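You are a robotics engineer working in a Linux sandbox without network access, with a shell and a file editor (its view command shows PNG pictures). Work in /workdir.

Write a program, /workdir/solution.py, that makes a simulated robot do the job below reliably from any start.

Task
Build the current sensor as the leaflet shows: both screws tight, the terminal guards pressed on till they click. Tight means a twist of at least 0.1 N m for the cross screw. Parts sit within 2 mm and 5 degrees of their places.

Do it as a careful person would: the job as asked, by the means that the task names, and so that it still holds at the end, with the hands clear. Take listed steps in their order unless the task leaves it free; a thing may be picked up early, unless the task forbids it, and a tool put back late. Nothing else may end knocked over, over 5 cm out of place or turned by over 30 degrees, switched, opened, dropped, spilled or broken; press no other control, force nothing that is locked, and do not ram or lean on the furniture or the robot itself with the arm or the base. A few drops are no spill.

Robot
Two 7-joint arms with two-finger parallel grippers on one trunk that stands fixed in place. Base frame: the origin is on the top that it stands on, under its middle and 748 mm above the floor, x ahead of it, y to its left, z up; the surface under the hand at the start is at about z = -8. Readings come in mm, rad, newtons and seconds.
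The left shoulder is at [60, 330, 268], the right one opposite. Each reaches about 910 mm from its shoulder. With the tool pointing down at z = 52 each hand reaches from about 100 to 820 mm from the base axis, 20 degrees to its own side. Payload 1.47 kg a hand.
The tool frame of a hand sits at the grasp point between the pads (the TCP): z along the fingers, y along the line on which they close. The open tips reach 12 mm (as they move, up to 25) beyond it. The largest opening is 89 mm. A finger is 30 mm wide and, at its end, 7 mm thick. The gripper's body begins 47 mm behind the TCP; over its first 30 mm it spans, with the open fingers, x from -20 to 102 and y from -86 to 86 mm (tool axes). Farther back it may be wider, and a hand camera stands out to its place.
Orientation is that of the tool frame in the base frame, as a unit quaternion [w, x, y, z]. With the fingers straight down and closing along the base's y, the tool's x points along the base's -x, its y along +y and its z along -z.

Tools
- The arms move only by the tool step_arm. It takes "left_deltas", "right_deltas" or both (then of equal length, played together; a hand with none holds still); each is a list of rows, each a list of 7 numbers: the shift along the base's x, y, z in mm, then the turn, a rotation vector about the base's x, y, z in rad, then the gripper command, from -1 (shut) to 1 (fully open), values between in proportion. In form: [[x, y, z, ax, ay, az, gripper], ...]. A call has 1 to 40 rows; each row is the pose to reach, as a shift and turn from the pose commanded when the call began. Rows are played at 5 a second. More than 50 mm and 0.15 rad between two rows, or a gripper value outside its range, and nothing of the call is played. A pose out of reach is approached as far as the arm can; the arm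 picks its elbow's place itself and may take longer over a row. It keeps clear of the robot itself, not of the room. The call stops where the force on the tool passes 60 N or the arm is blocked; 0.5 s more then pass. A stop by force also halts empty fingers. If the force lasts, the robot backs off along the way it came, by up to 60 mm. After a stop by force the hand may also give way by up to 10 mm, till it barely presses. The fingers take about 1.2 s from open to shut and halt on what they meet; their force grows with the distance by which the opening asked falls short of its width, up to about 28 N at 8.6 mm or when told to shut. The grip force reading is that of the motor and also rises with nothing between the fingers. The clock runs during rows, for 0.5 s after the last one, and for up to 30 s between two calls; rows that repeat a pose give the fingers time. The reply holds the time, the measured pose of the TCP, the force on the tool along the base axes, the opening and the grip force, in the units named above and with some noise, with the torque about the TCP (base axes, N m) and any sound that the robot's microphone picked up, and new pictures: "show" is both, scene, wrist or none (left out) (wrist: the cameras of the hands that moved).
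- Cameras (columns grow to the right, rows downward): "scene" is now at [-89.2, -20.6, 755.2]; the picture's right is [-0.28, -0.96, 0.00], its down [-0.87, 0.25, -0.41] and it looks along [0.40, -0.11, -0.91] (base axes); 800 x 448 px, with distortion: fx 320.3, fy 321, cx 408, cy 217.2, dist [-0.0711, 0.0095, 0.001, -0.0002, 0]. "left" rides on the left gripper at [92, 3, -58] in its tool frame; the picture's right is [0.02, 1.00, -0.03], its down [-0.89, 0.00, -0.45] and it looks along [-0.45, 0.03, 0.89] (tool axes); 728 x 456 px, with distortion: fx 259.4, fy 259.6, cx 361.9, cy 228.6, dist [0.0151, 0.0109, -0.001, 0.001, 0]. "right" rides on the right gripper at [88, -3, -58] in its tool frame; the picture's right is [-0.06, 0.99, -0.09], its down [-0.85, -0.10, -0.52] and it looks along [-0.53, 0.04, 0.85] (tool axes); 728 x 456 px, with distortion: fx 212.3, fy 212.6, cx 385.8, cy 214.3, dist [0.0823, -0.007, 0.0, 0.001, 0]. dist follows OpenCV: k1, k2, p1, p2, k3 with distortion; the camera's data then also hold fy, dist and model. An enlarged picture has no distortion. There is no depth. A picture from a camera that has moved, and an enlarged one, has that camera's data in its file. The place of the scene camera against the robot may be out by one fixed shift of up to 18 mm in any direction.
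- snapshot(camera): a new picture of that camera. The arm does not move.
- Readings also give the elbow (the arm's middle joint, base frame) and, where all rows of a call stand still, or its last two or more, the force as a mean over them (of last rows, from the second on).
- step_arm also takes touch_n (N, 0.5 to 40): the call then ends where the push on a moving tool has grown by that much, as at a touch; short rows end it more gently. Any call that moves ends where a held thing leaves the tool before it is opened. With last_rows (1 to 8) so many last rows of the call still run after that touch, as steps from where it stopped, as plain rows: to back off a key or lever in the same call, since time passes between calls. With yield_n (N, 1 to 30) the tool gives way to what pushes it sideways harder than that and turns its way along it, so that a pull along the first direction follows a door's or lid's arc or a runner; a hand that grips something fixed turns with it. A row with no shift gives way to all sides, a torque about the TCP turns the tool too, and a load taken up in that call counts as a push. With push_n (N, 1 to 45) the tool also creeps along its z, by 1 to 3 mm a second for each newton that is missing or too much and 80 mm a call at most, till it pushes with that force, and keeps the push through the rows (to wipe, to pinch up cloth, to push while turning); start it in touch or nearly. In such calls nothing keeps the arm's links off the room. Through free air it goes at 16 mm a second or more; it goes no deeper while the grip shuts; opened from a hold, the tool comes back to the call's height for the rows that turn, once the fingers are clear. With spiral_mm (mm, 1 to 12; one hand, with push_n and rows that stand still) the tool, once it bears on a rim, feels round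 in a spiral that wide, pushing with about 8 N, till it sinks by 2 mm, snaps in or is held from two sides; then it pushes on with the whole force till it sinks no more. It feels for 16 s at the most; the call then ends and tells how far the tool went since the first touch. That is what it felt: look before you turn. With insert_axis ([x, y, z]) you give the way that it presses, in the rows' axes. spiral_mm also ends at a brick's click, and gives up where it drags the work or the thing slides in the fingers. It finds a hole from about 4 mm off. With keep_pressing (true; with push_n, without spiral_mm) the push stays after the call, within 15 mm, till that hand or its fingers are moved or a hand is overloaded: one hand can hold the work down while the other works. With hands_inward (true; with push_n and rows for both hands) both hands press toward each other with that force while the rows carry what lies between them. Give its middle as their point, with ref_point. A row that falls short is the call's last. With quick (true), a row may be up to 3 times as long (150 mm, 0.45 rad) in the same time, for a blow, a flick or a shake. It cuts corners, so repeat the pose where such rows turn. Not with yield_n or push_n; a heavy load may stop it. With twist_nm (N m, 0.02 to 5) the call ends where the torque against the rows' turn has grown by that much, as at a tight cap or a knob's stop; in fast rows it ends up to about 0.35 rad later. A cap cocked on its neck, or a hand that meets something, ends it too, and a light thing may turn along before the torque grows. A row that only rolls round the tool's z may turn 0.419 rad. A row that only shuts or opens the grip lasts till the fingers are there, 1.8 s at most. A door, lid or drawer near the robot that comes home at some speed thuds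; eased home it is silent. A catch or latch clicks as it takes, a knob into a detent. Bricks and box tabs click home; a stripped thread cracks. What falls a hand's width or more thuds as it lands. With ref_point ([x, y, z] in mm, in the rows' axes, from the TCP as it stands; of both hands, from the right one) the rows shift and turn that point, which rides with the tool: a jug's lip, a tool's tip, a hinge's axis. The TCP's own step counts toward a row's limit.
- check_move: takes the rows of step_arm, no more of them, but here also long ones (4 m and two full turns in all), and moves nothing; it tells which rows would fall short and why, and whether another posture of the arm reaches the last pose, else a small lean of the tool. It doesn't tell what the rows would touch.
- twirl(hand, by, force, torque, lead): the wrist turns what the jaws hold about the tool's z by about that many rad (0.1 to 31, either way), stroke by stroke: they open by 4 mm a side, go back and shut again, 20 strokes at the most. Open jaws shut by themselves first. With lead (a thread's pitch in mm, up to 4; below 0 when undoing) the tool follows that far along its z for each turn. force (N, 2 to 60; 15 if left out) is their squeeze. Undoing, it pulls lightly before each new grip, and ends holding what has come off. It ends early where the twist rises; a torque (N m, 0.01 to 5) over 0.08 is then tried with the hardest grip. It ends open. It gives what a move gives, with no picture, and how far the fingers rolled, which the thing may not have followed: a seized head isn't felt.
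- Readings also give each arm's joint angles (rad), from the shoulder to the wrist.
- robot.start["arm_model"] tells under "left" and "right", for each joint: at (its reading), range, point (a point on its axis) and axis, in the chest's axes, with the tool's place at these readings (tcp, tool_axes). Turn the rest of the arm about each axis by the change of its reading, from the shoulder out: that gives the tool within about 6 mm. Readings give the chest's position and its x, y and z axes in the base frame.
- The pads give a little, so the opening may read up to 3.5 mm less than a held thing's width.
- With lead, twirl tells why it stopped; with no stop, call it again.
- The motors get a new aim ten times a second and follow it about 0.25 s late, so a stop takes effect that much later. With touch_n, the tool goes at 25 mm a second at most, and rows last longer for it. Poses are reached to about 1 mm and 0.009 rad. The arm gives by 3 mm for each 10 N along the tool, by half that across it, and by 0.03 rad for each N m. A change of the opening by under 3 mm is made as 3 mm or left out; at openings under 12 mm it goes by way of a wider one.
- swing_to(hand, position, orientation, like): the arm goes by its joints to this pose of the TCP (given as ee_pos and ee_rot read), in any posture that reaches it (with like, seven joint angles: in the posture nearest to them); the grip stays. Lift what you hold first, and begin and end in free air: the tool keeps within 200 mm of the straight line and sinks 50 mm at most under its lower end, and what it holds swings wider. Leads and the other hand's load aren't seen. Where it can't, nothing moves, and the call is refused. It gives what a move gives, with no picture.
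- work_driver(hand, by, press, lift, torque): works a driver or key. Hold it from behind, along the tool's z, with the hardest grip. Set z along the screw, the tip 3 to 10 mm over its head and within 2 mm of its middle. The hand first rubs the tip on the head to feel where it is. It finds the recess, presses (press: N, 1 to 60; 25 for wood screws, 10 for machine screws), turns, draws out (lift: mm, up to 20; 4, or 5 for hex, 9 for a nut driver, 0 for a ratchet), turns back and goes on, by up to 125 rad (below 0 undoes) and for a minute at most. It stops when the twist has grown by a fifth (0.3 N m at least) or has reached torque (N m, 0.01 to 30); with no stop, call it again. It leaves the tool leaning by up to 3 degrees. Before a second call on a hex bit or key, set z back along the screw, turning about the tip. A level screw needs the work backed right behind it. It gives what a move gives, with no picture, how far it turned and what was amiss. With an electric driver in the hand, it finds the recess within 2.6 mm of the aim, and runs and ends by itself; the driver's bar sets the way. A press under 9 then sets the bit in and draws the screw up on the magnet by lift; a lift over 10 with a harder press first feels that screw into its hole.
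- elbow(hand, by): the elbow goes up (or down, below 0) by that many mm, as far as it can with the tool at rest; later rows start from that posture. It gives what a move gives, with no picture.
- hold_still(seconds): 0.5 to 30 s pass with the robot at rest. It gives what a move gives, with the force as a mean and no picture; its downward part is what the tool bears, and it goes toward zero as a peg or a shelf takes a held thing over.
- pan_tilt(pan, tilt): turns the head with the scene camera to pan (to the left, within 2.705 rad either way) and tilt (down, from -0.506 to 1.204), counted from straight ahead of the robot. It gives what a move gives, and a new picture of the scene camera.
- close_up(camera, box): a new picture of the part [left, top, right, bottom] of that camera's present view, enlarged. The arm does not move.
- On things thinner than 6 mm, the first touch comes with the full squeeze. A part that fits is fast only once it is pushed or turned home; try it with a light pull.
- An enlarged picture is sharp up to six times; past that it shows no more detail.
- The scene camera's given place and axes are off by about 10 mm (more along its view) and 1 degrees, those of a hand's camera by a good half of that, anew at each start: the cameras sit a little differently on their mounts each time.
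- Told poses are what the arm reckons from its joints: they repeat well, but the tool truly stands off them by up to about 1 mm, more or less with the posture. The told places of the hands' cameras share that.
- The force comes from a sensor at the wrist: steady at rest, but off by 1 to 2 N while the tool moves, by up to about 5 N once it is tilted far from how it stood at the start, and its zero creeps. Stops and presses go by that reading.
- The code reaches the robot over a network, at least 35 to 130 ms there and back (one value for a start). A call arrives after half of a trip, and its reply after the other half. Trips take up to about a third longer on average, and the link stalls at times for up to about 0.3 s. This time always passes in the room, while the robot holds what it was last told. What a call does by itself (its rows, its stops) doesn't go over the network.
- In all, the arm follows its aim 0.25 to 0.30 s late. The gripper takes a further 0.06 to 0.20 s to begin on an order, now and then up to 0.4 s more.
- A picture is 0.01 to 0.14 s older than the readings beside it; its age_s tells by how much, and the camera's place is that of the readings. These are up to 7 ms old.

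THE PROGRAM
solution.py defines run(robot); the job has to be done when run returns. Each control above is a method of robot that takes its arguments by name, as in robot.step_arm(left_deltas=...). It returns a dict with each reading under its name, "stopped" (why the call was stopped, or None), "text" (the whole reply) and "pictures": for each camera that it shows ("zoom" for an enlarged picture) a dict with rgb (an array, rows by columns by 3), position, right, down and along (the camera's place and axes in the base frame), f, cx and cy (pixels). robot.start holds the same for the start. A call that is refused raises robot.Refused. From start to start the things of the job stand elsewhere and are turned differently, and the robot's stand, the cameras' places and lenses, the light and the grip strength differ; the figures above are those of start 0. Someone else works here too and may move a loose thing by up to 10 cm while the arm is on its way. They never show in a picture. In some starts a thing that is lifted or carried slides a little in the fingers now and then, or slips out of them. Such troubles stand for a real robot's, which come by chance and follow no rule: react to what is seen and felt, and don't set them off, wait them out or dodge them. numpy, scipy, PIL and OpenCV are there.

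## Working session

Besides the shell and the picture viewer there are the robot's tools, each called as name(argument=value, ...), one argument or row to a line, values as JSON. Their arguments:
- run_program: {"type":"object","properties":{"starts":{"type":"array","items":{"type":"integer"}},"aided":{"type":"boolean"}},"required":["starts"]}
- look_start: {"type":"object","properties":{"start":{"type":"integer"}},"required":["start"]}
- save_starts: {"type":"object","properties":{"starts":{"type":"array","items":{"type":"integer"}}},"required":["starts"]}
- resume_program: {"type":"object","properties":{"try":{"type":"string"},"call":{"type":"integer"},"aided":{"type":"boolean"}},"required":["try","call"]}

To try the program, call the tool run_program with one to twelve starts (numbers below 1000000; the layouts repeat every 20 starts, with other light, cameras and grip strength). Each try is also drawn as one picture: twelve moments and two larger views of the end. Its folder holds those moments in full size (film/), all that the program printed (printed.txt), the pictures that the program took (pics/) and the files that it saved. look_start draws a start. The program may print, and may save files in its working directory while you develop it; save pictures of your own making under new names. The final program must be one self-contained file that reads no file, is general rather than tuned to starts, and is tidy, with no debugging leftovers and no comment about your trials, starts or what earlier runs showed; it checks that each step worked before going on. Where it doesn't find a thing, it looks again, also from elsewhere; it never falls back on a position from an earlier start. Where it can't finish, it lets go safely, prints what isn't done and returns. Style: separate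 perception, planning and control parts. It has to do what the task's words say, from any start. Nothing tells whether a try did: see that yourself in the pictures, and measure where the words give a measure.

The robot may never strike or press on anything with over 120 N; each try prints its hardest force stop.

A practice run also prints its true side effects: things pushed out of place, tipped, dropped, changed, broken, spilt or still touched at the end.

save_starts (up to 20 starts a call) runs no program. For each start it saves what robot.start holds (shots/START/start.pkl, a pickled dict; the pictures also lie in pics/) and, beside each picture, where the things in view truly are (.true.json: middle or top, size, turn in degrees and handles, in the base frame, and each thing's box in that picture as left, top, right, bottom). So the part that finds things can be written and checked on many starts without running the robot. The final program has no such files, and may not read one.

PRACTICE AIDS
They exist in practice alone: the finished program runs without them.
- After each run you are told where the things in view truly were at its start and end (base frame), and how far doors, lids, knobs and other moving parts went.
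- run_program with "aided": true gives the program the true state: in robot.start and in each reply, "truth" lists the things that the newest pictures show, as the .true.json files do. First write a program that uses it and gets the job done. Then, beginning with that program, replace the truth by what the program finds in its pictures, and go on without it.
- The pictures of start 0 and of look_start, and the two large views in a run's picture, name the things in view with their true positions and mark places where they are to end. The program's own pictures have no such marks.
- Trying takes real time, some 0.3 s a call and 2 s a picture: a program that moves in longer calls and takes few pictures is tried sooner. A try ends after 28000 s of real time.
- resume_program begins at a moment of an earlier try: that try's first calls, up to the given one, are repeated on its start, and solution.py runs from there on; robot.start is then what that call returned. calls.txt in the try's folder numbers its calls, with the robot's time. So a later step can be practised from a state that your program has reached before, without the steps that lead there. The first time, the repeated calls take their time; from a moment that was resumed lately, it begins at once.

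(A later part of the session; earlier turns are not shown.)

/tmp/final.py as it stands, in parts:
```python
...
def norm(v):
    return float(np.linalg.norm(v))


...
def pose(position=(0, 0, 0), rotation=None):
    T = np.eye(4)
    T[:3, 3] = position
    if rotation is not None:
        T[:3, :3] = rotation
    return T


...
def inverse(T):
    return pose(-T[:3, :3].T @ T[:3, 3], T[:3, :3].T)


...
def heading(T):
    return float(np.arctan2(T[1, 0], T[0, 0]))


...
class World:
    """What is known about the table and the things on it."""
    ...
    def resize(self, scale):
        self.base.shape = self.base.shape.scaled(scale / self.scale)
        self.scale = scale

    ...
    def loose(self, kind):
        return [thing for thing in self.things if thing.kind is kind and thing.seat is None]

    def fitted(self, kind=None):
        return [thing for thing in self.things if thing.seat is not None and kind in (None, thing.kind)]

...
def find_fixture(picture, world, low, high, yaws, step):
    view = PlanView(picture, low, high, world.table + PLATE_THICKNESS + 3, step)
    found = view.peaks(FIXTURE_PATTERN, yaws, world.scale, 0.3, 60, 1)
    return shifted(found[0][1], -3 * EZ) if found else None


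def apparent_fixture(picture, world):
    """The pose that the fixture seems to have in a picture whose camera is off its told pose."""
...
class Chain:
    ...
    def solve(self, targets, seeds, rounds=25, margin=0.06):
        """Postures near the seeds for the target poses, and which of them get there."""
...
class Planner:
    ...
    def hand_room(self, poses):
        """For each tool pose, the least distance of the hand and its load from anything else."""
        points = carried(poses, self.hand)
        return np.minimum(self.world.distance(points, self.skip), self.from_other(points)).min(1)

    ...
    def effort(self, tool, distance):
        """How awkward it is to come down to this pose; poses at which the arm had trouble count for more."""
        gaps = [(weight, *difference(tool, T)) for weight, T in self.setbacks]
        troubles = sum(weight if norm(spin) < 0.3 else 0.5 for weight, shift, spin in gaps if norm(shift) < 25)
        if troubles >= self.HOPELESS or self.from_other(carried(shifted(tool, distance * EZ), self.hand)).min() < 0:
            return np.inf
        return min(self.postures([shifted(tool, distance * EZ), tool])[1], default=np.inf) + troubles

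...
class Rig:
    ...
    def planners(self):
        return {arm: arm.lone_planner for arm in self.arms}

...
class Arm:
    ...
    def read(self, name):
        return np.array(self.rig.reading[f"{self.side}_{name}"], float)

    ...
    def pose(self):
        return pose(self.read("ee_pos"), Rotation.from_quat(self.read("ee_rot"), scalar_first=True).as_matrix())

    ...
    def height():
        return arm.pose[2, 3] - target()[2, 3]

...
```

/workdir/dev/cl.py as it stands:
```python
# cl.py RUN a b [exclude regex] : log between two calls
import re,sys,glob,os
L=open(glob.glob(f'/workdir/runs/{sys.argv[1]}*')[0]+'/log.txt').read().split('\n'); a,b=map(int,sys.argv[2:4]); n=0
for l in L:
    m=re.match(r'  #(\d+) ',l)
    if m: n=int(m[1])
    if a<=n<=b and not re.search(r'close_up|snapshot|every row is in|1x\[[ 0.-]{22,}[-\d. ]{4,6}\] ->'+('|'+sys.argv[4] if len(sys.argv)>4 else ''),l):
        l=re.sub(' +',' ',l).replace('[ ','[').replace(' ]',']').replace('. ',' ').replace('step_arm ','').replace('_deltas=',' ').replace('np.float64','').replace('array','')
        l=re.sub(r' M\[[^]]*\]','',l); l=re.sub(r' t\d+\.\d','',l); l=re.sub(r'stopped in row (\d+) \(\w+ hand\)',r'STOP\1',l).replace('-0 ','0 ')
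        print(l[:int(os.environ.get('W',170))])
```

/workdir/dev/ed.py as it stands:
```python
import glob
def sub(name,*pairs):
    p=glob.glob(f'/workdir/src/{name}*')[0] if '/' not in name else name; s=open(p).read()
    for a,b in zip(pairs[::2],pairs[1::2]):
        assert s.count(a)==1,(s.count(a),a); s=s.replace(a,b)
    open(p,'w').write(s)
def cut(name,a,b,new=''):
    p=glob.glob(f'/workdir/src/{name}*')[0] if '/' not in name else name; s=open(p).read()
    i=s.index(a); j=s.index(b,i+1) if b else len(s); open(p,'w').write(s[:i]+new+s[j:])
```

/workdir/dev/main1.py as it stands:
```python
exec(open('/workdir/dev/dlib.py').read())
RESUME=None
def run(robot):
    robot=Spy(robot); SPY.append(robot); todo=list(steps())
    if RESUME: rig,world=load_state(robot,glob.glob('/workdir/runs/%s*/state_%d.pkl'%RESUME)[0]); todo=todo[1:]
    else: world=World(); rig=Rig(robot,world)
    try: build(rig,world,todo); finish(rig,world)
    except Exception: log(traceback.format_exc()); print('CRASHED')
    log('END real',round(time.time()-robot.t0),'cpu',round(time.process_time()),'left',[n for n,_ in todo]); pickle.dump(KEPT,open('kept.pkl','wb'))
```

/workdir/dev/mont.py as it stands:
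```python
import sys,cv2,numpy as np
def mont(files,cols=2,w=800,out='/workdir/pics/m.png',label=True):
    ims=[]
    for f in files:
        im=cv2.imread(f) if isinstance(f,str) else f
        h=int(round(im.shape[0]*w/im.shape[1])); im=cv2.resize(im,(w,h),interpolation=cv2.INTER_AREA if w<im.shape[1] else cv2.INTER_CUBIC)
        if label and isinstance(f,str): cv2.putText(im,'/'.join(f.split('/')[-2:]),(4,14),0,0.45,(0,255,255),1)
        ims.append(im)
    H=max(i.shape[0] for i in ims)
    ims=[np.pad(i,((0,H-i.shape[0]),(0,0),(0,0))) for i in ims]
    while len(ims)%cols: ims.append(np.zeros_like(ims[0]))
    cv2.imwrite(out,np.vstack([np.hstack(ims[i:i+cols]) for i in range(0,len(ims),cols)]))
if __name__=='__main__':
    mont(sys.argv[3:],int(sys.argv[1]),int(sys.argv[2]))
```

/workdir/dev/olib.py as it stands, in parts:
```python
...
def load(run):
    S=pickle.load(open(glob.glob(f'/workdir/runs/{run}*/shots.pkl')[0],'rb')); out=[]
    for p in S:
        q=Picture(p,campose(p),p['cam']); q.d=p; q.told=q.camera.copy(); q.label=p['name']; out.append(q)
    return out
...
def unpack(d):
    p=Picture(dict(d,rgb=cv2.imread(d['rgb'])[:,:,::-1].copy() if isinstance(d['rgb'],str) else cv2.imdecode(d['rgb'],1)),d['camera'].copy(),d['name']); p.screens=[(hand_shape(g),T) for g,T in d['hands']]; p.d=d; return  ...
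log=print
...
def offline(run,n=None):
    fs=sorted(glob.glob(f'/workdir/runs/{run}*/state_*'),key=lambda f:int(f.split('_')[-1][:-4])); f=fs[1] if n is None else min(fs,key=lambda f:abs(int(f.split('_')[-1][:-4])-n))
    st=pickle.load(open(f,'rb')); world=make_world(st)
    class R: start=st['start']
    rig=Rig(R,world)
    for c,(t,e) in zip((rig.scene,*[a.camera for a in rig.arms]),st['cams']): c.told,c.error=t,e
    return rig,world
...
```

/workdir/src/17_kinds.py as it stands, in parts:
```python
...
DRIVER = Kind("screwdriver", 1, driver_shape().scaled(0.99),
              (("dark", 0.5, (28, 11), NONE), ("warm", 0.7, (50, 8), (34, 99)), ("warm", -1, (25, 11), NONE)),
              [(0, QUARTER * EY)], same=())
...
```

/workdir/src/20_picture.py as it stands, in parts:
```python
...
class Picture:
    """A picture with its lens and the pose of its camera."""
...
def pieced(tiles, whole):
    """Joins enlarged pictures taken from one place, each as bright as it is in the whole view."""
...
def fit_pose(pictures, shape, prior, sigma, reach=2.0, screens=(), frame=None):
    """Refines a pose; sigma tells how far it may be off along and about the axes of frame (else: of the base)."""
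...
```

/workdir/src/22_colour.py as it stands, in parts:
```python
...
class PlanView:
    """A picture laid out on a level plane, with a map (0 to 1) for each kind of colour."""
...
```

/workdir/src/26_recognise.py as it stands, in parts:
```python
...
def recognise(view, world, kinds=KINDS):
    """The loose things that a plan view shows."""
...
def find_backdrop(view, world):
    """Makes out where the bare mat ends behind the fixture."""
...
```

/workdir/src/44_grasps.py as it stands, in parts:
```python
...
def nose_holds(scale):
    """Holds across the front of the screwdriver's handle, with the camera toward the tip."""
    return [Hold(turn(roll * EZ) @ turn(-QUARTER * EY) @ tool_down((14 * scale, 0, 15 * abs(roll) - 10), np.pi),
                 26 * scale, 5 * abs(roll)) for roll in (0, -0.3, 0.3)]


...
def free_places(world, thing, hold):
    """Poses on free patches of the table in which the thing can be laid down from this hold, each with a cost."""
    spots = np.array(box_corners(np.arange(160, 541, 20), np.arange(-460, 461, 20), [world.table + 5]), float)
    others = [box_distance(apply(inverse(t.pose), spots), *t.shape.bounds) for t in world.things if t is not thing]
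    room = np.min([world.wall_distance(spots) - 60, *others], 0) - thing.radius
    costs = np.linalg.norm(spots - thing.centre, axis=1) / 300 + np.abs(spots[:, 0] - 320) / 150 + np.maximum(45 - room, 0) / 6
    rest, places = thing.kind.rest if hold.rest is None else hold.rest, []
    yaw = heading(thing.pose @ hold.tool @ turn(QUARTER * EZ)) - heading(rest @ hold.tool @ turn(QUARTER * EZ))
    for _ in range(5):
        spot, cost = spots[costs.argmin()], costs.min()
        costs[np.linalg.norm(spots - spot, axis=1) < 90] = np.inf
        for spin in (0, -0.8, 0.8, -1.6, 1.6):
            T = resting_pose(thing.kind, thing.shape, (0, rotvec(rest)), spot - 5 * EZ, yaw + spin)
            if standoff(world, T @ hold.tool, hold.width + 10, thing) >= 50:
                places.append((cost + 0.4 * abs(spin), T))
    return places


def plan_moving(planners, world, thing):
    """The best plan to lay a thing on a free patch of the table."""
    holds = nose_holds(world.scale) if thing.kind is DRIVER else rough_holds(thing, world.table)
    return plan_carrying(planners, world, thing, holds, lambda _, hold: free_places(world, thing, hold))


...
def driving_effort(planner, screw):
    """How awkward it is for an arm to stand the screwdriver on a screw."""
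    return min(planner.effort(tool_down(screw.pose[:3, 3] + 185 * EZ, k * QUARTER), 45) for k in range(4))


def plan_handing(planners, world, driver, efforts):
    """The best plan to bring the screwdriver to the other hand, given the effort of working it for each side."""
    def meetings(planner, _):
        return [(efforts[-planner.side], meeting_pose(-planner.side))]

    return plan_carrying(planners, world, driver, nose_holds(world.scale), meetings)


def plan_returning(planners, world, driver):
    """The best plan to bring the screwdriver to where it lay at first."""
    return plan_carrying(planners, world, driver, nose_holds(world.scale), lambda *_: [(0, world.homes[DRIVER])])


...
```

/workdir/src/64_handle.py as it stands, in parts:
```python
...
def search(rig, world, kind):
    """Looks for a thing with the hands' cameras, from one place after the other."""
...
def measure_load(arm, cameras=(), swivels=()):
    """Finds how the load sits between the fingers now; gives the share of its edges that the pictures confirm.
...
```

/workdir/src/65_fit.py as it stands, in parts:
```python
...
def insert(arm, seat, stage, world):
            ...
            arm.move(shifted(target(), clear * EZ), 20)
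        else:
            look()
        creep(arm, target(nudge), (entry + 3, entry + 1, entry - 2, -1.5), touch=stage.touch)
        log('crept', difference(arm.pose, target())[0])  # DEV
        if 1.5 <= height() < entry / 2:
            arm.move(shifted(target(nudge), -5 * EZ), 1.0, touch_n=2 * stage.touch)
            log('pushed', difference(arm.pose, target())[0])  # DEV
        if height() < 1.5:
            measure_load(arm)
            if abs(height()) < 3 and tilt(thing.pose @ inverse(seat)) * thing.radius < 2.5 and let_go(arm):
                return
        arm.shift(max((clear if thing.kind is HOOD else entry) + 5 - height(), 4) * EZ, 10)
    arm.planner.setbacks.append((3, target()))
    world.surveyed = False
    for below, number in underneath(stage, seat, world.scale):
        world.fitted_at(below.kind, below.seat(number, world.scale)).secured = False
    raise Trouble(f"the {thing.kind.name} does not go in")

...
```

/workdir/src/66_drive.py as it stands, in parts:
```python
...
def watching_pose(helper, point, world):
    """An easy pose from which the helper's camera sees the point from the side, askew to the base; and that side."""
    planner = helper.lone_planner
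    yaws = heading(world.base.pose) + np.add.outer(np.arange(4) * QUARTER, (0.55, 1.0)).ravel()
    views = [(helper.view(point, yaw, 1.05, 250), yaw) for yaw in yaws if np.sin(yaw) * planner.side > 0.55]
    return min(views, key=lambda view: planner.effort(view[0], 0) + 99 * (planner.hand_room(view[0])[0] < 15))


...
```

```bash
cd /workdir/dev; cat > /tmp/e.py <<'EOF'
from ed import *
sub('44','''    """Poses on free patches of the table in which the thing can be laid down from this hold, each with a cost."""
''','''    """Poses on free patches of the table in which the thing can be laid down from this hold, each with a cost.

    The screwdriver is best laid where both arms get at it.
    """
''','''    costs = np.linalg.norm(spots - thing.centre, axis=1) / 300 + np.abs(spots[:, 0] - 320) / 150 + np.maximum(45 - room, 0) / 6
''','''    costs = np.linalg.norm(spots - thing.centre, axis=1) / 300 + np.abs(spots[:, 0] - 320) / 150
    costs += np.maximum(45 - room, 0) / 6 + np.maximum(np.abs(spots[:, 1]) - 180, 0) / 15 * (thing.kind is DRIVER)
''')
EOF
PYTHONPATH=. python3 /tmp/e.py; cd ..; cat > /tmp/t.py <<'EOF'
exec(open('/workdir/dev/olib.py').read())
import re
run='runs/046_start157'
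m=re.search(r'===== tighten call (\d+)',open(run+'/log.txt').read()); print(m[1])
rig,world=offline(run[5:],int(m[1])); sl=world.fitted(SCREW); d=world.loose(DRIVER)[0]; world.homes[DRIVER]=d.pose
L=rig.arms[0].lone_planner
print(d.pose[:3,3],d.pose[:3,2],[(L.effort(d.pose@h.tool,60),L.chain.solve(d.pose@h.tool,L.SEEDS)[1].sum()) for h in nose_holds(world.scale)])
p=plan_moving(rig.planners,world,d); print(p.arm.side,p.cost,p.place[:3,3],p.place[:3,2]); d.pose=p.place
eff={p.side:max(driving_effort(p,s) for s in sl) for p in rig.planners.values()}
p=plan_handing(rig.planners,world,d,eff); print(p.arm.side,p.cost)
p=plan_returning(rig.planners,world,d); print(p.arm.side,p.cost)
for s in sl: T,y=watching_pose(rig.arms[0],s.pose[:3,3],world); print(T[:3,3],L.effort(T,0),L.hand_room(T))
EOF
python3 /tmp/t.py
```

```text
848
[ 460.19 -309.44   12.96] [0.08 1.   0.  ] [(inf, np.int64(0)), (inf, np.int64(26)), (inf, np.int64(0))]
right 4.594107130611697 [255.71  28.18  12.96] [0.08 1.   0.  ]
left 2.493635148951015
right 2.6811570441694603
[423.79 -74.86 167.36] 0.30978986190918834 [118.09]
[ 278.05 -240.09  172.65] 0.4946267316044295 [50.58]
```

```bash
cd /workdir
cat > /tmp/t.py <<'EOF'
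exec(open('/workdir/dev/olib.py').read())
S=pickle.load(open('/workdir/dev/surveys.pkl','rb'))
for n in (151,128,107):
    s=S[n]
    whole,*tiles=[Picture(d,d['camera'],'scene') for d in pickle.load(open(f'runs/048_start{n}/tiles.pkl','rb'))]
    for p in (unpack(s['pic']),pieced(tiles,whole)):
        w=World(); w.resize(s['scale']); w.fixture.pose=s['fixture']; w.base.pose=s['base']; w.table=s['table']
        if not hasattr(p,'d'):
            w0=World(); F=find_fixture(p, w0, (100, -550), (700, 550), np.radians(np.arange(-180, 0, 4)), 3); print(F[:2,3]-s['fixture'][:2,3],heading(F)-heading(s['fixture']))
            T=apparent_fixture(p,w); T=fit_pose([p], w.fixture.shape, T, (10, 10, 15, 0.02, 0.02, 0.02), 3, [(w.base.shape, T)]).pose
            p.camera=w.fixture.pose@inverse(T)@p.camera
        v=PlanView(p,(-80,-660),(700,660),w.table+7,2.0); w.backdrop=find_backdrop(v,w); F=recognise(v,w)
        print(n,*[k.name[-5:]+':'+','.join(f'{t.trust:.2f}' for t in F if t.kind is k) for k in KINDS])
EOF
python3 /tmp/t.py
```

```text
151  rack:0.75  rack:0.84 older:0.94 river:0.72,0.43,0.42,0.40,0.36 hood:0.95 board:0.80 guard:0.84,0.80 bar:0.94,0.89,0.73 block:0.82,0.80,0.80 core:0.91,0.89 screw:0.70,0.68
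[11.92 12.31] 0.011712272399109214
151  rack:0.76  rack:0.85 older:0.95 river:0.58,0.46,0.44,0.43,0.42,0.35 hood:0.95 board:0.81 guard:0.83,0.79 bar:0.95,0.88,0.74 block:0.82,0.80,0.80 core:0.91,0.89 screw:0.72,0.60,0.48
128  rack:0.69  rack:0.90 older:0.86 river:0.65,0.47,0.46,0.43,0.42,0.38,0.33 hood:0.96 board:0.82 guard:0.76,0.75 bar:0.95,0.86,0.82 block:0.84,0.83,0.81 core:0.91,0.91,0.89 screw:0.60,0.60
[  3.63 -16.02] 0.008783454221516163
128  rack:0.69  rack:0.91 older:0.87 river:0.67,0.49,0.46,0.45,0.45,0.40,0.36,0.35 hood:0.96 board:0.82 guard:0.75,0.74 bar:0.96,0.88,0.82 block:0.88,0.84,0.80 core:0.92,0.90,0.86 screw:0.59,0.59
107  rack:0.71,0.35  rack:0.91 older:0.61,0.36 river:0.71,0.44,0.42,0.42,0.39,0.37,0.35 hood:0.93 board:0.79 guard:0.86,0.82 bar:0.93,0.63,0.47 block:0.85,0.81,0.78 core:0.89,0.88,0.87 screw:0.76,0.71
[5.61 4.86] -0.03490788869996453
107  rack:0.72,0.38,0.33  rack:0.80 older:0.62 river:0.71,0.44,0.44,0.41,0.41,0.39,0.38 hood:0.93 board:0.78 guard:0.87,0.82 bar:0.94,0.75,0.62 block:0.86,0.84,0.82 core:0.88,0.87,0.87 screw:0.76,0.75
```

```bash
cd /workdir/dev; cat > /tmp/e.py <<'EOF'
from ed import *
sub('17','(("dark", 0.5, (28, 11), NONE), ("warm", 0.7, (50, 8), (34, 99))','(("dark", 0.35, (28, 11), NONE), ("warm", 0.8, (50, 8), (34, 99))')
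EOF
PYTHONPATH=. python3 /tmp/e.py; cd ..; for r in 145 156 184; do echo == $r; grep -v "^  #" runs/046_start$r/log.txt | grep -B62 -m1 "does not go in" | tac | sed '/^=====/q' | tac | grep -v "^base\|^neigh\|^slid" | sed 's/  */ /g' | cut -c1-110 | sed -n '3,16p'; done
```

```text
== 145
anyhow (0.78, np.float64(2.51), array([ 249.36, -298.72, -6.69]), 0) (0.78, np.float64(2.46), array([ 249.36, 
look terminal guard 0.78 [ 249.36 -298.72 -6.69] [ 0.97 1.84 -0.73] 0 views 3
plan right 6.0 hold [ 0. 0. 34.86] [ 0. 0. -1.] open 10 to [392.55 4.09 26.56] [0. 0. 1.] 12
check 0.88 [ 0.16 -0.13 0. ]
at grasp [-0.08 -0.35 1.07]
held 0.86 [-0.23 0.31 -0.55] [-2. -3. -1.] at [-0.32 0.31 33.24]
held 0.87 [ 0.26 -0.12 0.01] [-2. 1. -1.] at [-0.06 0.19 33.26]
crept [-0.18 0.04 -1.51]
held 0.85 [ 0.03 -0.18 -0.2 ] [-3. 2. 0.] at [-0.04 0. 33.06]
crept [ 0.25 -0.52 -1.87]
held 0.88 [-0.29 0.11 -0.21] [-2. -1. 0.] at [-0.33 0.11 32.85]
crept [-0.07 1.16 -1.83]
held 0.88 [ 0.38 -0.03 0.08] [-2. 3. -1.] at [ 0.05 0.09 32.93]
crept [-0.36 -0.97 -1.86]
== 156
 bar rack 0.84 [427. 190. -4.] 0 
 board rack 0.89 [ 324. -264. -5.] 0 
 screw holder 0.58 [231. -35. -3.] 0 
 screwdriver 0.62 [487. -29. 5.] 90 
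 terminal guard 0.89 [ 181. -158. -3.] 0 
 terminal guard 0.84 [ 279. -247. -3.] 0
plans [('left', 2.5, [181.0, -158.0, -3.0]), ('left', 3.5, [279.0, -247.0, -3.0])] cpu 330
anyhow (0.78, np.float64(2.45), array([ 181.42, -158.74, -9.36]), 2) (0.78, np.float64(2.4), array([ 181.42, -
look terminal guard 0.78 [ 181.42 -158.74 -9.36] [ 0.41 -0.57 0.52] 2 views 3
plan left 2.5 hold [ 0. 0. 34.87] [ 0. 0. -1.] open 10 to [307.62 -39.9 22.78] [0. 0. 1.] 12
check 0.78 [-0.23 0.27 0. ]
at grasp [ 0.13 0.95 -0.22]
held 0.84 [-1.22 0.28 0.4 ] [ -1. -60. -8.] at [-0.71 0.28 35.26]
held 0.83 [ 0.11 -0.26 -0.06] [-1. 4. 2.] at [-0.61 0.02 35.2 ]
== 184
anyhow (0.8, np.float64(2.51), array([425.01, 124.28, 5.82]), 1) (0.8, np.float64(2.46), array([425.01, 124.28
look bar 0.8 [425.01 124.28 5.82] [-0.22 -0.15 0.43] 1 views 3
plan left 0.7 hold [-35.4 0. 23.99] [ 0. 0. -1.] open 10 to [363.28 -53.43 13.53] [0. 0. 1.] 7
check 0.89 [-0.2 0.14 0. ]
at grasp [ 0.11 -0.32 0.87]
held 0.9 [-0.1 -0.78 0.25] [-0. -8. 3.] at [35.25 -0.78 23.48]
held 0.9 [0.15 0.07 0.14] [-1. -1. 1.] at [35.4 -0.71 23.62]
crept [ 0.43 0.01 -1.87]
pushed [ 0.53 0.01 -1.87]
held 0.91 [0.06 0.53 0.26] [-1. -1. 1.] at [35.46 -0.18 23.88]
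crept [-0.4 0.26 -1.64]
pushed [-0.4 0.26 -1.64]
held 0.9 [ 0.13 -0.28 0.02] [-1. 1. -3.] at [35.6 -0.46 23.89]
crept [ -0.55 1.63 -16.62]
```

```bash
cd /workdir; grep -n "=====" runs/046_start145/log.txt | tail -4;  W=130 python3 dev/cl.py 046_start145 905 945 'close_up' | grep -v "1x\[0 0 0 0 0 0" | cut -c1-125 | tail -32; echo; W=130 python3 dev/cl.py 046_start184 212 232 'close_up' | grep -v "1x\[0 0 0 0 0 0" | cut -c1-125; for d in runs/04[26]*; do awk '/^===== /{k=$2} k=="terminal"&&/^crept/{gsub(/\]/,""); printf "%s ",$NF} /^===== terminal/{printf "| "}' $d/log.txt; done
```

```text
980:===== tighten call 722 real 2509
1150:===== terminal guard call 852 real 2802
1218:===== terminal guard call 903 real 2910
1376:===== terminal guard call 1019 real 3157
 #906 right 2x[0 0 0 0 0 0 -0.46] -> [310.0, -409.5, 320.0] F[-0.4, -1.7, -0.5] g23.8 
 #907 swing_to hand=right position=[549.17 -310.7 165.24] like=[1.08 -0.11 -0.98 2.47 -1.42 0.45 -0.49] -> [549.0, -310.8, 16
 #908 swing_to hand=right position=[248.39 -300.56 312.3] like=[1.78 0.91 -2.46 2.31 -2.62 -1.6 -0.61] -> [247.8, -300.2, 313
 #910 right 5x[1 0 -176 0 0.01 0 -0.46] -> [249.1, -300.1, 135.7] F[0.1, -1.6, -0.4] g23.8 
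neighbour board rack 0.92 [-0.41 1.11 0.01]
 #914 right 1x[12 43 5 0 0 0 -0.46] -> [260.9, -257.2, 141.2] F[-0.2, -2.0, -0.7] g23.8 
 #917 right 2x[-24 -86 0 0 0 0 -0.46] -> [237.0, -343.1, 141.2] F[-0.2, -1.6, -0.5] g23.8 
anyhow (0.78, (2.51), ([249.36, -298.72, -6.69]), 0) (0.78, (2.46), ([249.36, -298.72, -6.69]), 0)
look terminal guard 0.78 [249.36 -298.72 -6.69] [0.97 1.84 -0.73] 0 views 3
plan right 6.0 hold [0 0 34.86] [0 0 -1.] open 10 to [392.55 4.09 26.56] [0 0 1.] 12
 #921 right 5x[12 45 -78 0 0 0 -0.46] -> [249.4, -298.4, 63.1] F[0.0, -1.7, -0.5] g23.8 
check 0.88 [0.16 -0.13 0.]
 #924 right 1x[0 0 -19 0 -0.01 0 -0.46] touch_n=5.0 -> [249.5, -298.4, 44.6] F[-0.2, -1.8, -0.6] g23.8 
 #925 right 1x[0 0 -10 0 0 0.01 -0.46] touch_n=5.0 -> [249.3, -298.5, 34.4] F[0.0, -1.7, -0.4] g23.8 
 #926 right 1x[0 0 -4 0 0 -0.01 -0.46] touch_n=5.0 -> [249.4, -298.5, 30.7] F[-0.3, -1.7, -0.6] g23.8 
 #927 right 1x[0 0 -3 0 0 0 -0.46] touch_n=5.0 -> [249.6, -298.5, 27.1] F[-0.1, -1.8, -0.4] g23.8 
at grasp [-0.08 -0.35 1.07]
 #928 right 2x[0 0 0 0 0 0 -1.] -> [249.6, -298.5, 27.1] F[-0.1, -1.7, -0.4] g14.0 
 #929 right 4x[0 0 30 0 0 0 -1.] -> [249.5, -298.6, 58.0] F[-0.1, -1.8, -0.7] g14.0 
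 #931 right 17x[143 303 45 0 0 1.95 -1.] -> [392.6, 4.7, 102.0] F[-0.3, -1.8, -0.8] g14.0 [1.38 0.86 -1 1.57 -2.37 -1.15 -1.4
held 0.86 [-0.23 0.31 -0.55] [-2 -3 -1.] at [-0.32 0.31 33.24]
base 0.8 [-0.09 0.3 0.09] 9
 #935 right 1x[0 0 -10 -0.01 0 0.01 -1.] touch_n=5.0 -> [392.4, 4.2, 92.0] F[-0.2, -1.8, -0.6] g14.0 
 #936 right 1x[0 0 -24 0 0 0 -1.] touch_n=5.0 -> [392.6, 4.6, 67.9] F[-0.3, -1.9, -0.7] g14.0 
held 0.87 [0.26 -0.12 0.01] [-2 1 -1.] at [-0.06 0.19 33.26]
base 0.77 [-0.05 0.07 -0.01] 0
 #940 right 1x[0 0 -3 0 0 0 -1.] touch_n=5.0 -> [392.2, 4.9, 65.2] F[-0.4, -2.0, -0.7] g14.0 
 #941 right 1x[0 0 -2 0 0 0 -1.] touch_n=5.0 -> [392.5, 4.5, 63.4] F[-0.3, -1.9, -0.6] g14.0 
 #942 right 1x[0 0 -3 0 0 0 -1.] touch_n=5.0 -> [392.8, 4.9, 61.4] F[-0.7, -2.3, 2.0] g14.0 
 #943 right 1x[0 0 -3 0 -0.01 0 -1.] touch_n=5.0 -> [392.6, 4.9, 61.4] F[-0.9, -1.8, 0.3] g14.0 STOP1: TOUCH
crept [-0.18 0.04 -1.51]
 #944 right 1x[0 0 6 0 0 0 -1.] -> [392.5, 4.3, 66.6] F[-0.3, -1.8, -0.9] g14.0 

 #213 left 5x[13 -45 -72 0.03 0 0.01 -0.42] -> [390.8, 114.2, 64.9] F[0.4, 0.0, -0.2] g26.0 
check 0.89 [-0.2 0.14 0.]
 #216 left 1x[0 0 -19 0 0 0 -0.42] touch_n=5.0 -> [390.4, 114.0, 45.9] F[0.2, 0.1, -0.3] g26.0 
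 #217 left 1x[0 1 -10 0 0 0 -0.42] touch_n=5.0 -> [390.7, 115.1, 36.3] F[0.0, 0.2, -0.4] g26.0 
 #218 left 1x[0 0 -5 0 0 0 -0.42] touch_n=5.0 -> [390.9, 114.9, 31.1] F[0.3, 0.0, -0.2] g26.0 
 #219 left 1x[0 0 -2 0 0 0 -0.42] touch_n=5.0 -> [390.5, 115.0, 28.7] F[0.4, 0.0, -0.2] g26.0 
at grasp [0.11 -0.32 0.87]
 #220 left 2x[0 0 0 0 0 0 -1.] -> [390.5, 115.0, 28.7] F[0.4, 0.0, -0.1] g16.1 
 #221 left 4x[0 0 30 0 0 0 -1.] -> [390.7, 115.4, 58.6] F[-0.2, 0.1, -1.1] g16.1 
 #223 left 12x[-63 -165 18 -0.01 0 -0.36 -1.] -> [328.3, -50.6, 77.1] F[0.3, -0.2, -1.0] g16.1 [0.89 0.22 0.07 2.25 -0.04 0.6
held 0.9 [-0.1 -0.78 0.25] [0 -8 3.] at [35.25 -0.78 23.48]
base 0.78 [-0.44 0.58 0.62] 0
 #227 left 1x[-1 0 -10 0 0 0 -1.] touch_n=5.0 -> [327.1, -50.2, 66.9] F[0.1, 0.2, -1.1] g15.6 
 #228 left 1x[0 0 -7 0 0 0 -1.] touch_n=5.0 -> [326.9, -50.0, 59.5] F[0.1, 0.1, -1.2] g15.6 
held 0.9 [0.15 0.07 0.14] [-1 -1 1.] at [35.4 -0.71 23.62]
base 0.77 [0.09 0.16 -0.11] -1
 #232 left 1x[1 0 -3 0 0 0 -1.] touch_n=5.0 -> [328.2, -50.1, 57.4] F[0.2, 0.1, -1.3] g15.6 
| 0.31 | 1.2 | -0.04 | 0.34 | -0.35 | -1.39 -1.45 -1.26 | 0.77 | -1.07 | -0.41 | 0.42 | -0.42 | -0.12 | | -0.78 | -1.09 | -0.73 | -0.59 | -0.08 | -0.9 | -1.46 | 0.51 | 0.7 | 0.63 | 0.56 | -1.51 -1.87 -1.83 -1.86 -2.11 -2.05 -2.01 -1.76 -1.87 -1.64 | -1.69 -1.47 -1.73 -0.31 | 0.34 | 0.73 | 1.52 | -1.48 | | -3.21 -3.34 -3.03 -1.64 -2.83 -2.68 -2.28 -1.71 -1.65 -2.16 | 0.4 | -0.31 -0.55 1.03 0.29 0.46 | -0.79 | 0.52 | -0.17 | 0.68 | 0.16 | -1.14 
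```

```bash
cd /workdir/dev; cat > /tmp/e.py <<'EOF'
from ed import *
sub('65','''        if height() < 1.5:
            measure_load(arm)
            if abs(height()) < 3 and''','''        if height() < (3 if thing.kind is GUARD else min(entry / 2, 2.4)):
            measure_load(arm)
            if abs(height()) < 3 and''')
EOF
PYTHONPATH=. python3 /tmp/e.py; cd ..; grep -v "^  #" runs/046_start140/log.txt | grep -n -B8 -A3 "TROUBLE Unreach" | sed 's/  */ /g' | grep -v "^[0-9]*- [a-z]" | cut -c1-170 | head -40; W=200 python3 dev/cl.py 046_start140 150 160 close_up | cut -c1-260; W=200 python3 dev/cl.py 046_start156 490 498 close_up | cut -c1-260
```

```text
53-base 0.68 [ 0.08 -0.45 0.28] 0
54-crept [-0.3 -0.12 -0.54]
55-slid? 0.6322923423035507 0.686389563793749
56-held 0.63 [ 0.08 -0.19 0.13] [ 0. -2. -7.] at [ 0.4 0.09 35.24]
57-base 0.74 [ 0.08 0.23 -0.16] -1
58-seated 0.85 [-0.04 0.07 0.59] [0.01 0. 0.01]
59-===== core call 158 real 376
60-plans [('left', 8.4, [82.0, 222.0, 4.0])] cpu 56
61:TROUBLE Unreachable('the left arm finds no way to [ 82. 222. 98.]') ['fit_part', 'fetch', 'take', 'seize', 'travel'] call 159
62-===== core call 159 real 387
63-plans [None] cpu 57
64-make way core [ 82.42 221.84 3.7 ] 5.351329048529969
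65:TROUBLE Unreachable('the right arm finds no way to [124. 212. 82.]') ['fit_part', 'fetch', 'make_way', 'take', 'seize', 'travel'] call 170
66-===== core call 170 real 433
67-plans [None] cpu 69
68-make way core [ 82.42 221.84 3.7 ] 6.367500231334873
 #150 left 1x[0 0 -4 0 0 0 -1.] touch_n=5.0 -> [306.8, -57.6, 43.6] F[-0.4, -0.4, -0.6] g15.2 
 #151 left 1x[0 0 -4 0 0 0 -1.] touch_n=5.0 -> [307.1, -57.7, 41.5] F[-0.4, -0.4, 0.1] g15.2 STOP1: TOUCH
crept [-0.3 -0.12 -0.54]
slid? 0.6322923423035507 0.686389563793749
held 0.63 [0.08 -0.19 0.13] [0 -2 -7.] at [0.4 0.09 35.24]
 #154 left 2x[0 0 0 0 0 0 -0.54] -> [307.0, -57.7, 41.5] F[0.0, -0.2, 0.0] g20.8 
 #155 left 6x[0 0 60 0 0 0 -0.54] -> [306.6, -57.0, 101.3] F[0.0, -0.2, -0.1] g20.8 [2.01 0.28 -1.03 2.25 0.35 0.77 -0.15] 
base 0.74 [0.08 0.23 -0.16] -1
seated 0.85 [-0.04 0.07 0.59] [0.01 0 0.01]
===== core call 158 real 376
plans [('left', 8.4, [82.0, 222.0, 4.0])] cpu 56
 #159 left 2x[0 0 0 0 0 0 -0.43] -> [306.8, -56.9, 101.1] F[-0.1, -0.2, -0.2] g25.6 
TROUBLE Unreachable('the left arm finds no way to [82 222 98.]') ['fit_part', 'fetch', 'take', 'seize', 'travel'] call 159
===== core call 159 real 387
plans [None] cpu 57
make way core [82.42 221.84 3.7] 5.351329048529969
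 #160 left 2x[0 0 50 0 0 0 -0.43] -> [306.8, -57.6, 151.0] F[-0.2, 0.1, -0.4] g25.6 
 #490 swing_to hand=left position=[180.77 -217.08 148.56] like=[1.48 0.39 -0.14 1.76 0.05 1.01 -0.73] REFUSED it found no way there; nothing moved
 #492 left 1x[-1 0 0 0 0 0 -0.44] -> [181.9, -217.3, 148.9] F[0.0, 0.4, -0.1] g23.5 
swing by rows [1.48 0.39 -0.14 1.76 0.05 1.01 -0.73] [1.51 0.39 -0.17 1.76 0.07 1.01 -0.74]
 #493 check_move left 22x[163 178 -88 -0.01 -0.02 2.03 -0.44] left hand would fall short: row 2, 3, 4, 5 (row 2: the arm would meet the other arm; short by 25.0 mm and 0.0 rad; another posture of the 
 #494 swing_to hand=left position=[180.77 -217.08 148.56] like=[1.51 0.39 -0.18 1.76 0.07 1.01 -0.74] REFUSED it found no way there; nothing moved
 #496 left 1x[-1 0 0 0 0 0 -0.44] -> [181.9, -217.3, 148.9] F[0.0, 0.3, 0.3] g23.5 
swing by rows [1.51 0.39 -0.18 1.76 0.07 1.01 -0.74] [1.51 0.39 -0.17 1.76 0.07 1.01 -0.74]
 #497 check_move left 22x[163 178 -88 -0.01 -0.02 2.03 -0.44] left hand would fall short: row 2, 3, 4, 5 (row 2: the arm would meet the other arm; short by 25.0 mm and 0.0 rad; another posture of the 
TROUBLE Unreachable('the left arm finds no way to [181 -217 149.]') ['fit_part', 'fetch', 'take', 'seize', 'travel'] call 497
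===== board call 497 real 1267
plans [('left', 3.0, [178.0, -222.0, 7.0])] cpu 184
```

```bash
cd /workdir && python3 dev/build.py && ls runs | tail -5 && wc -l src/*.py && cat dev/res.sh && cat dev/build.py && df -h . | tail -1
```

```text
undefined [] unused [] []
3202 lines; long: 23
048_start128
048_start151
049_start107
049_start128
049_start151
    14 src/00_head.py
    80 src/10_geom.py
   126 src/15_shape.py
   205 src/16_models.py
    58 src/17_kinds.py
   161 src/18_world.py
   298 src/20_picture.py
    84 src/22_colour.py
   104 src/24_calibrate.py
   167 src/26_recognise.py
   177 src/28_track.py
    51 src/40_kinematics.py
   209 src/42_ways.py
   380 src/44_grasps.py
   304 src/50_control.py
    59 src/60_setup.py
   325 src/64_handle.py
   188 src/65_fit.py
   127 src/66_drive.py
    89 src/68_job.py
  3206 total
#!/bin/bash
# res.sh [RUN CALL] : installs the dev harness, for a resume or for a fresh run
cd /workdir; cp dev/main1.py solution.py
[ -n "$1" ] && sed -i "s/^RESUME=None/RESUME=('$1',$2)/" solution.py
grep ^RESUME solution.py
# build.py [install] : writes /tmp/final.py (and solution.py), and lints it
import glob,ast,builtins,sys,re,collections
parts=[''.join(l for l in open(f) if not l.rstrip().endswith('# DEV')).strip('\n') for f in sorted(glob.glob('/workdir/src/[0-9]*.py'))]
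src='\n\n\n'.join(parts)+'\n'; open('/tmp/final.py','w').write(src)
tree=ast.parse(src); defined=set(dir(builtins)); loads=collections.Counter(); attrs=collections.Counter(); defs=[]; sets=set()
for n in ast.walk(tree):
    if isinstance(n,ast.Name): (loads.update([n.id]) if isinstance(n.ctx,ast.Load) else defined.add(n.id))
    if isinstance(n,ast.arg): defined.add(n.arg)
    if isinstance(n,(ast.FunctionDef,ast.ClassDef)): defined.add(n.name); defs.append(n.name)
    if isinstance(n,ast.alias): defined.add(n.asname or n.name); defs.append(n.asname or n.name)
    if isinstance(n,ast.ExceptHandler) and n.name: defined.add(n.name)
    if isinstance(n,ast.Attribute): (attrs.update([n.attr]) if isinstance(n.ctx,ast.Load) else sets.add(n.attr))
top=[t.id for n in tree.body if isinstance(n,ast.Assign) for x in n.targets for t in ast.walk(x) if isinstance(t,ast.Name)]
print('undefined',[k for k in loads if k not in defined],'unused',[k for k in defs+top if not loads[k] and not attrs[k] and k not in('run','__init__')],[k for k in sets if not attrs[k]])
for f in ast.walk(tree):
    if isinstance(f,ast.FunctionDef):
        L={n.id for n in ast.walk(f) if isinstance(n,ast.Name) and isinstance(n.ctx,ast.Load)}
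        S={n.id for n in ast.walk(f) if isinstance(n,ast.Name) and not isinstance(n.ctx,ast.Load)}|{a.arg for a in f.args.args}
        u=[k for k in S-L if k not in('_','self')]
        if u: print(' unused in',f.name,u)
print(len(src.split('\n')),'lines; long:',sum(len(l)>120 for l in src.split('\n')))
if 'install' in sys.argv: open('/workdir/solution.py','w').write(src)
/dev/vda        252G   11G   71G  14% /
```

```bash
cd /workdir; cat dev/tr.sh
```

```text
#!/bin/bash
# tr.sh RUN : troubles per start
for d in /workdir/runs/$1*; do echo "== $(basename $d) $(grep '^END' $d/log.txt | cut -c1-60) $(grep -m1 -o "^  #[0-9]* .*hardest press[^|]*" $d/log.txt | sed "s/ t[0-9].*hardest/ HARDEST/")"; grep '^TROUBLE\|Error' $d/log.txt | sed "s/TROUBLE //; s/'//g; s/fit_part, //; s/, /,/g; s/the //g" | cut -c1-${W:-150} | awk '{k=$0; sub(/ call .*/,"",k); n=$NF; if(k==p){printf " %s",n}else{printf "%s  %s", (NR>1?"\n":""), $0}; p=k} END{if(NR)print ""}'; done
```

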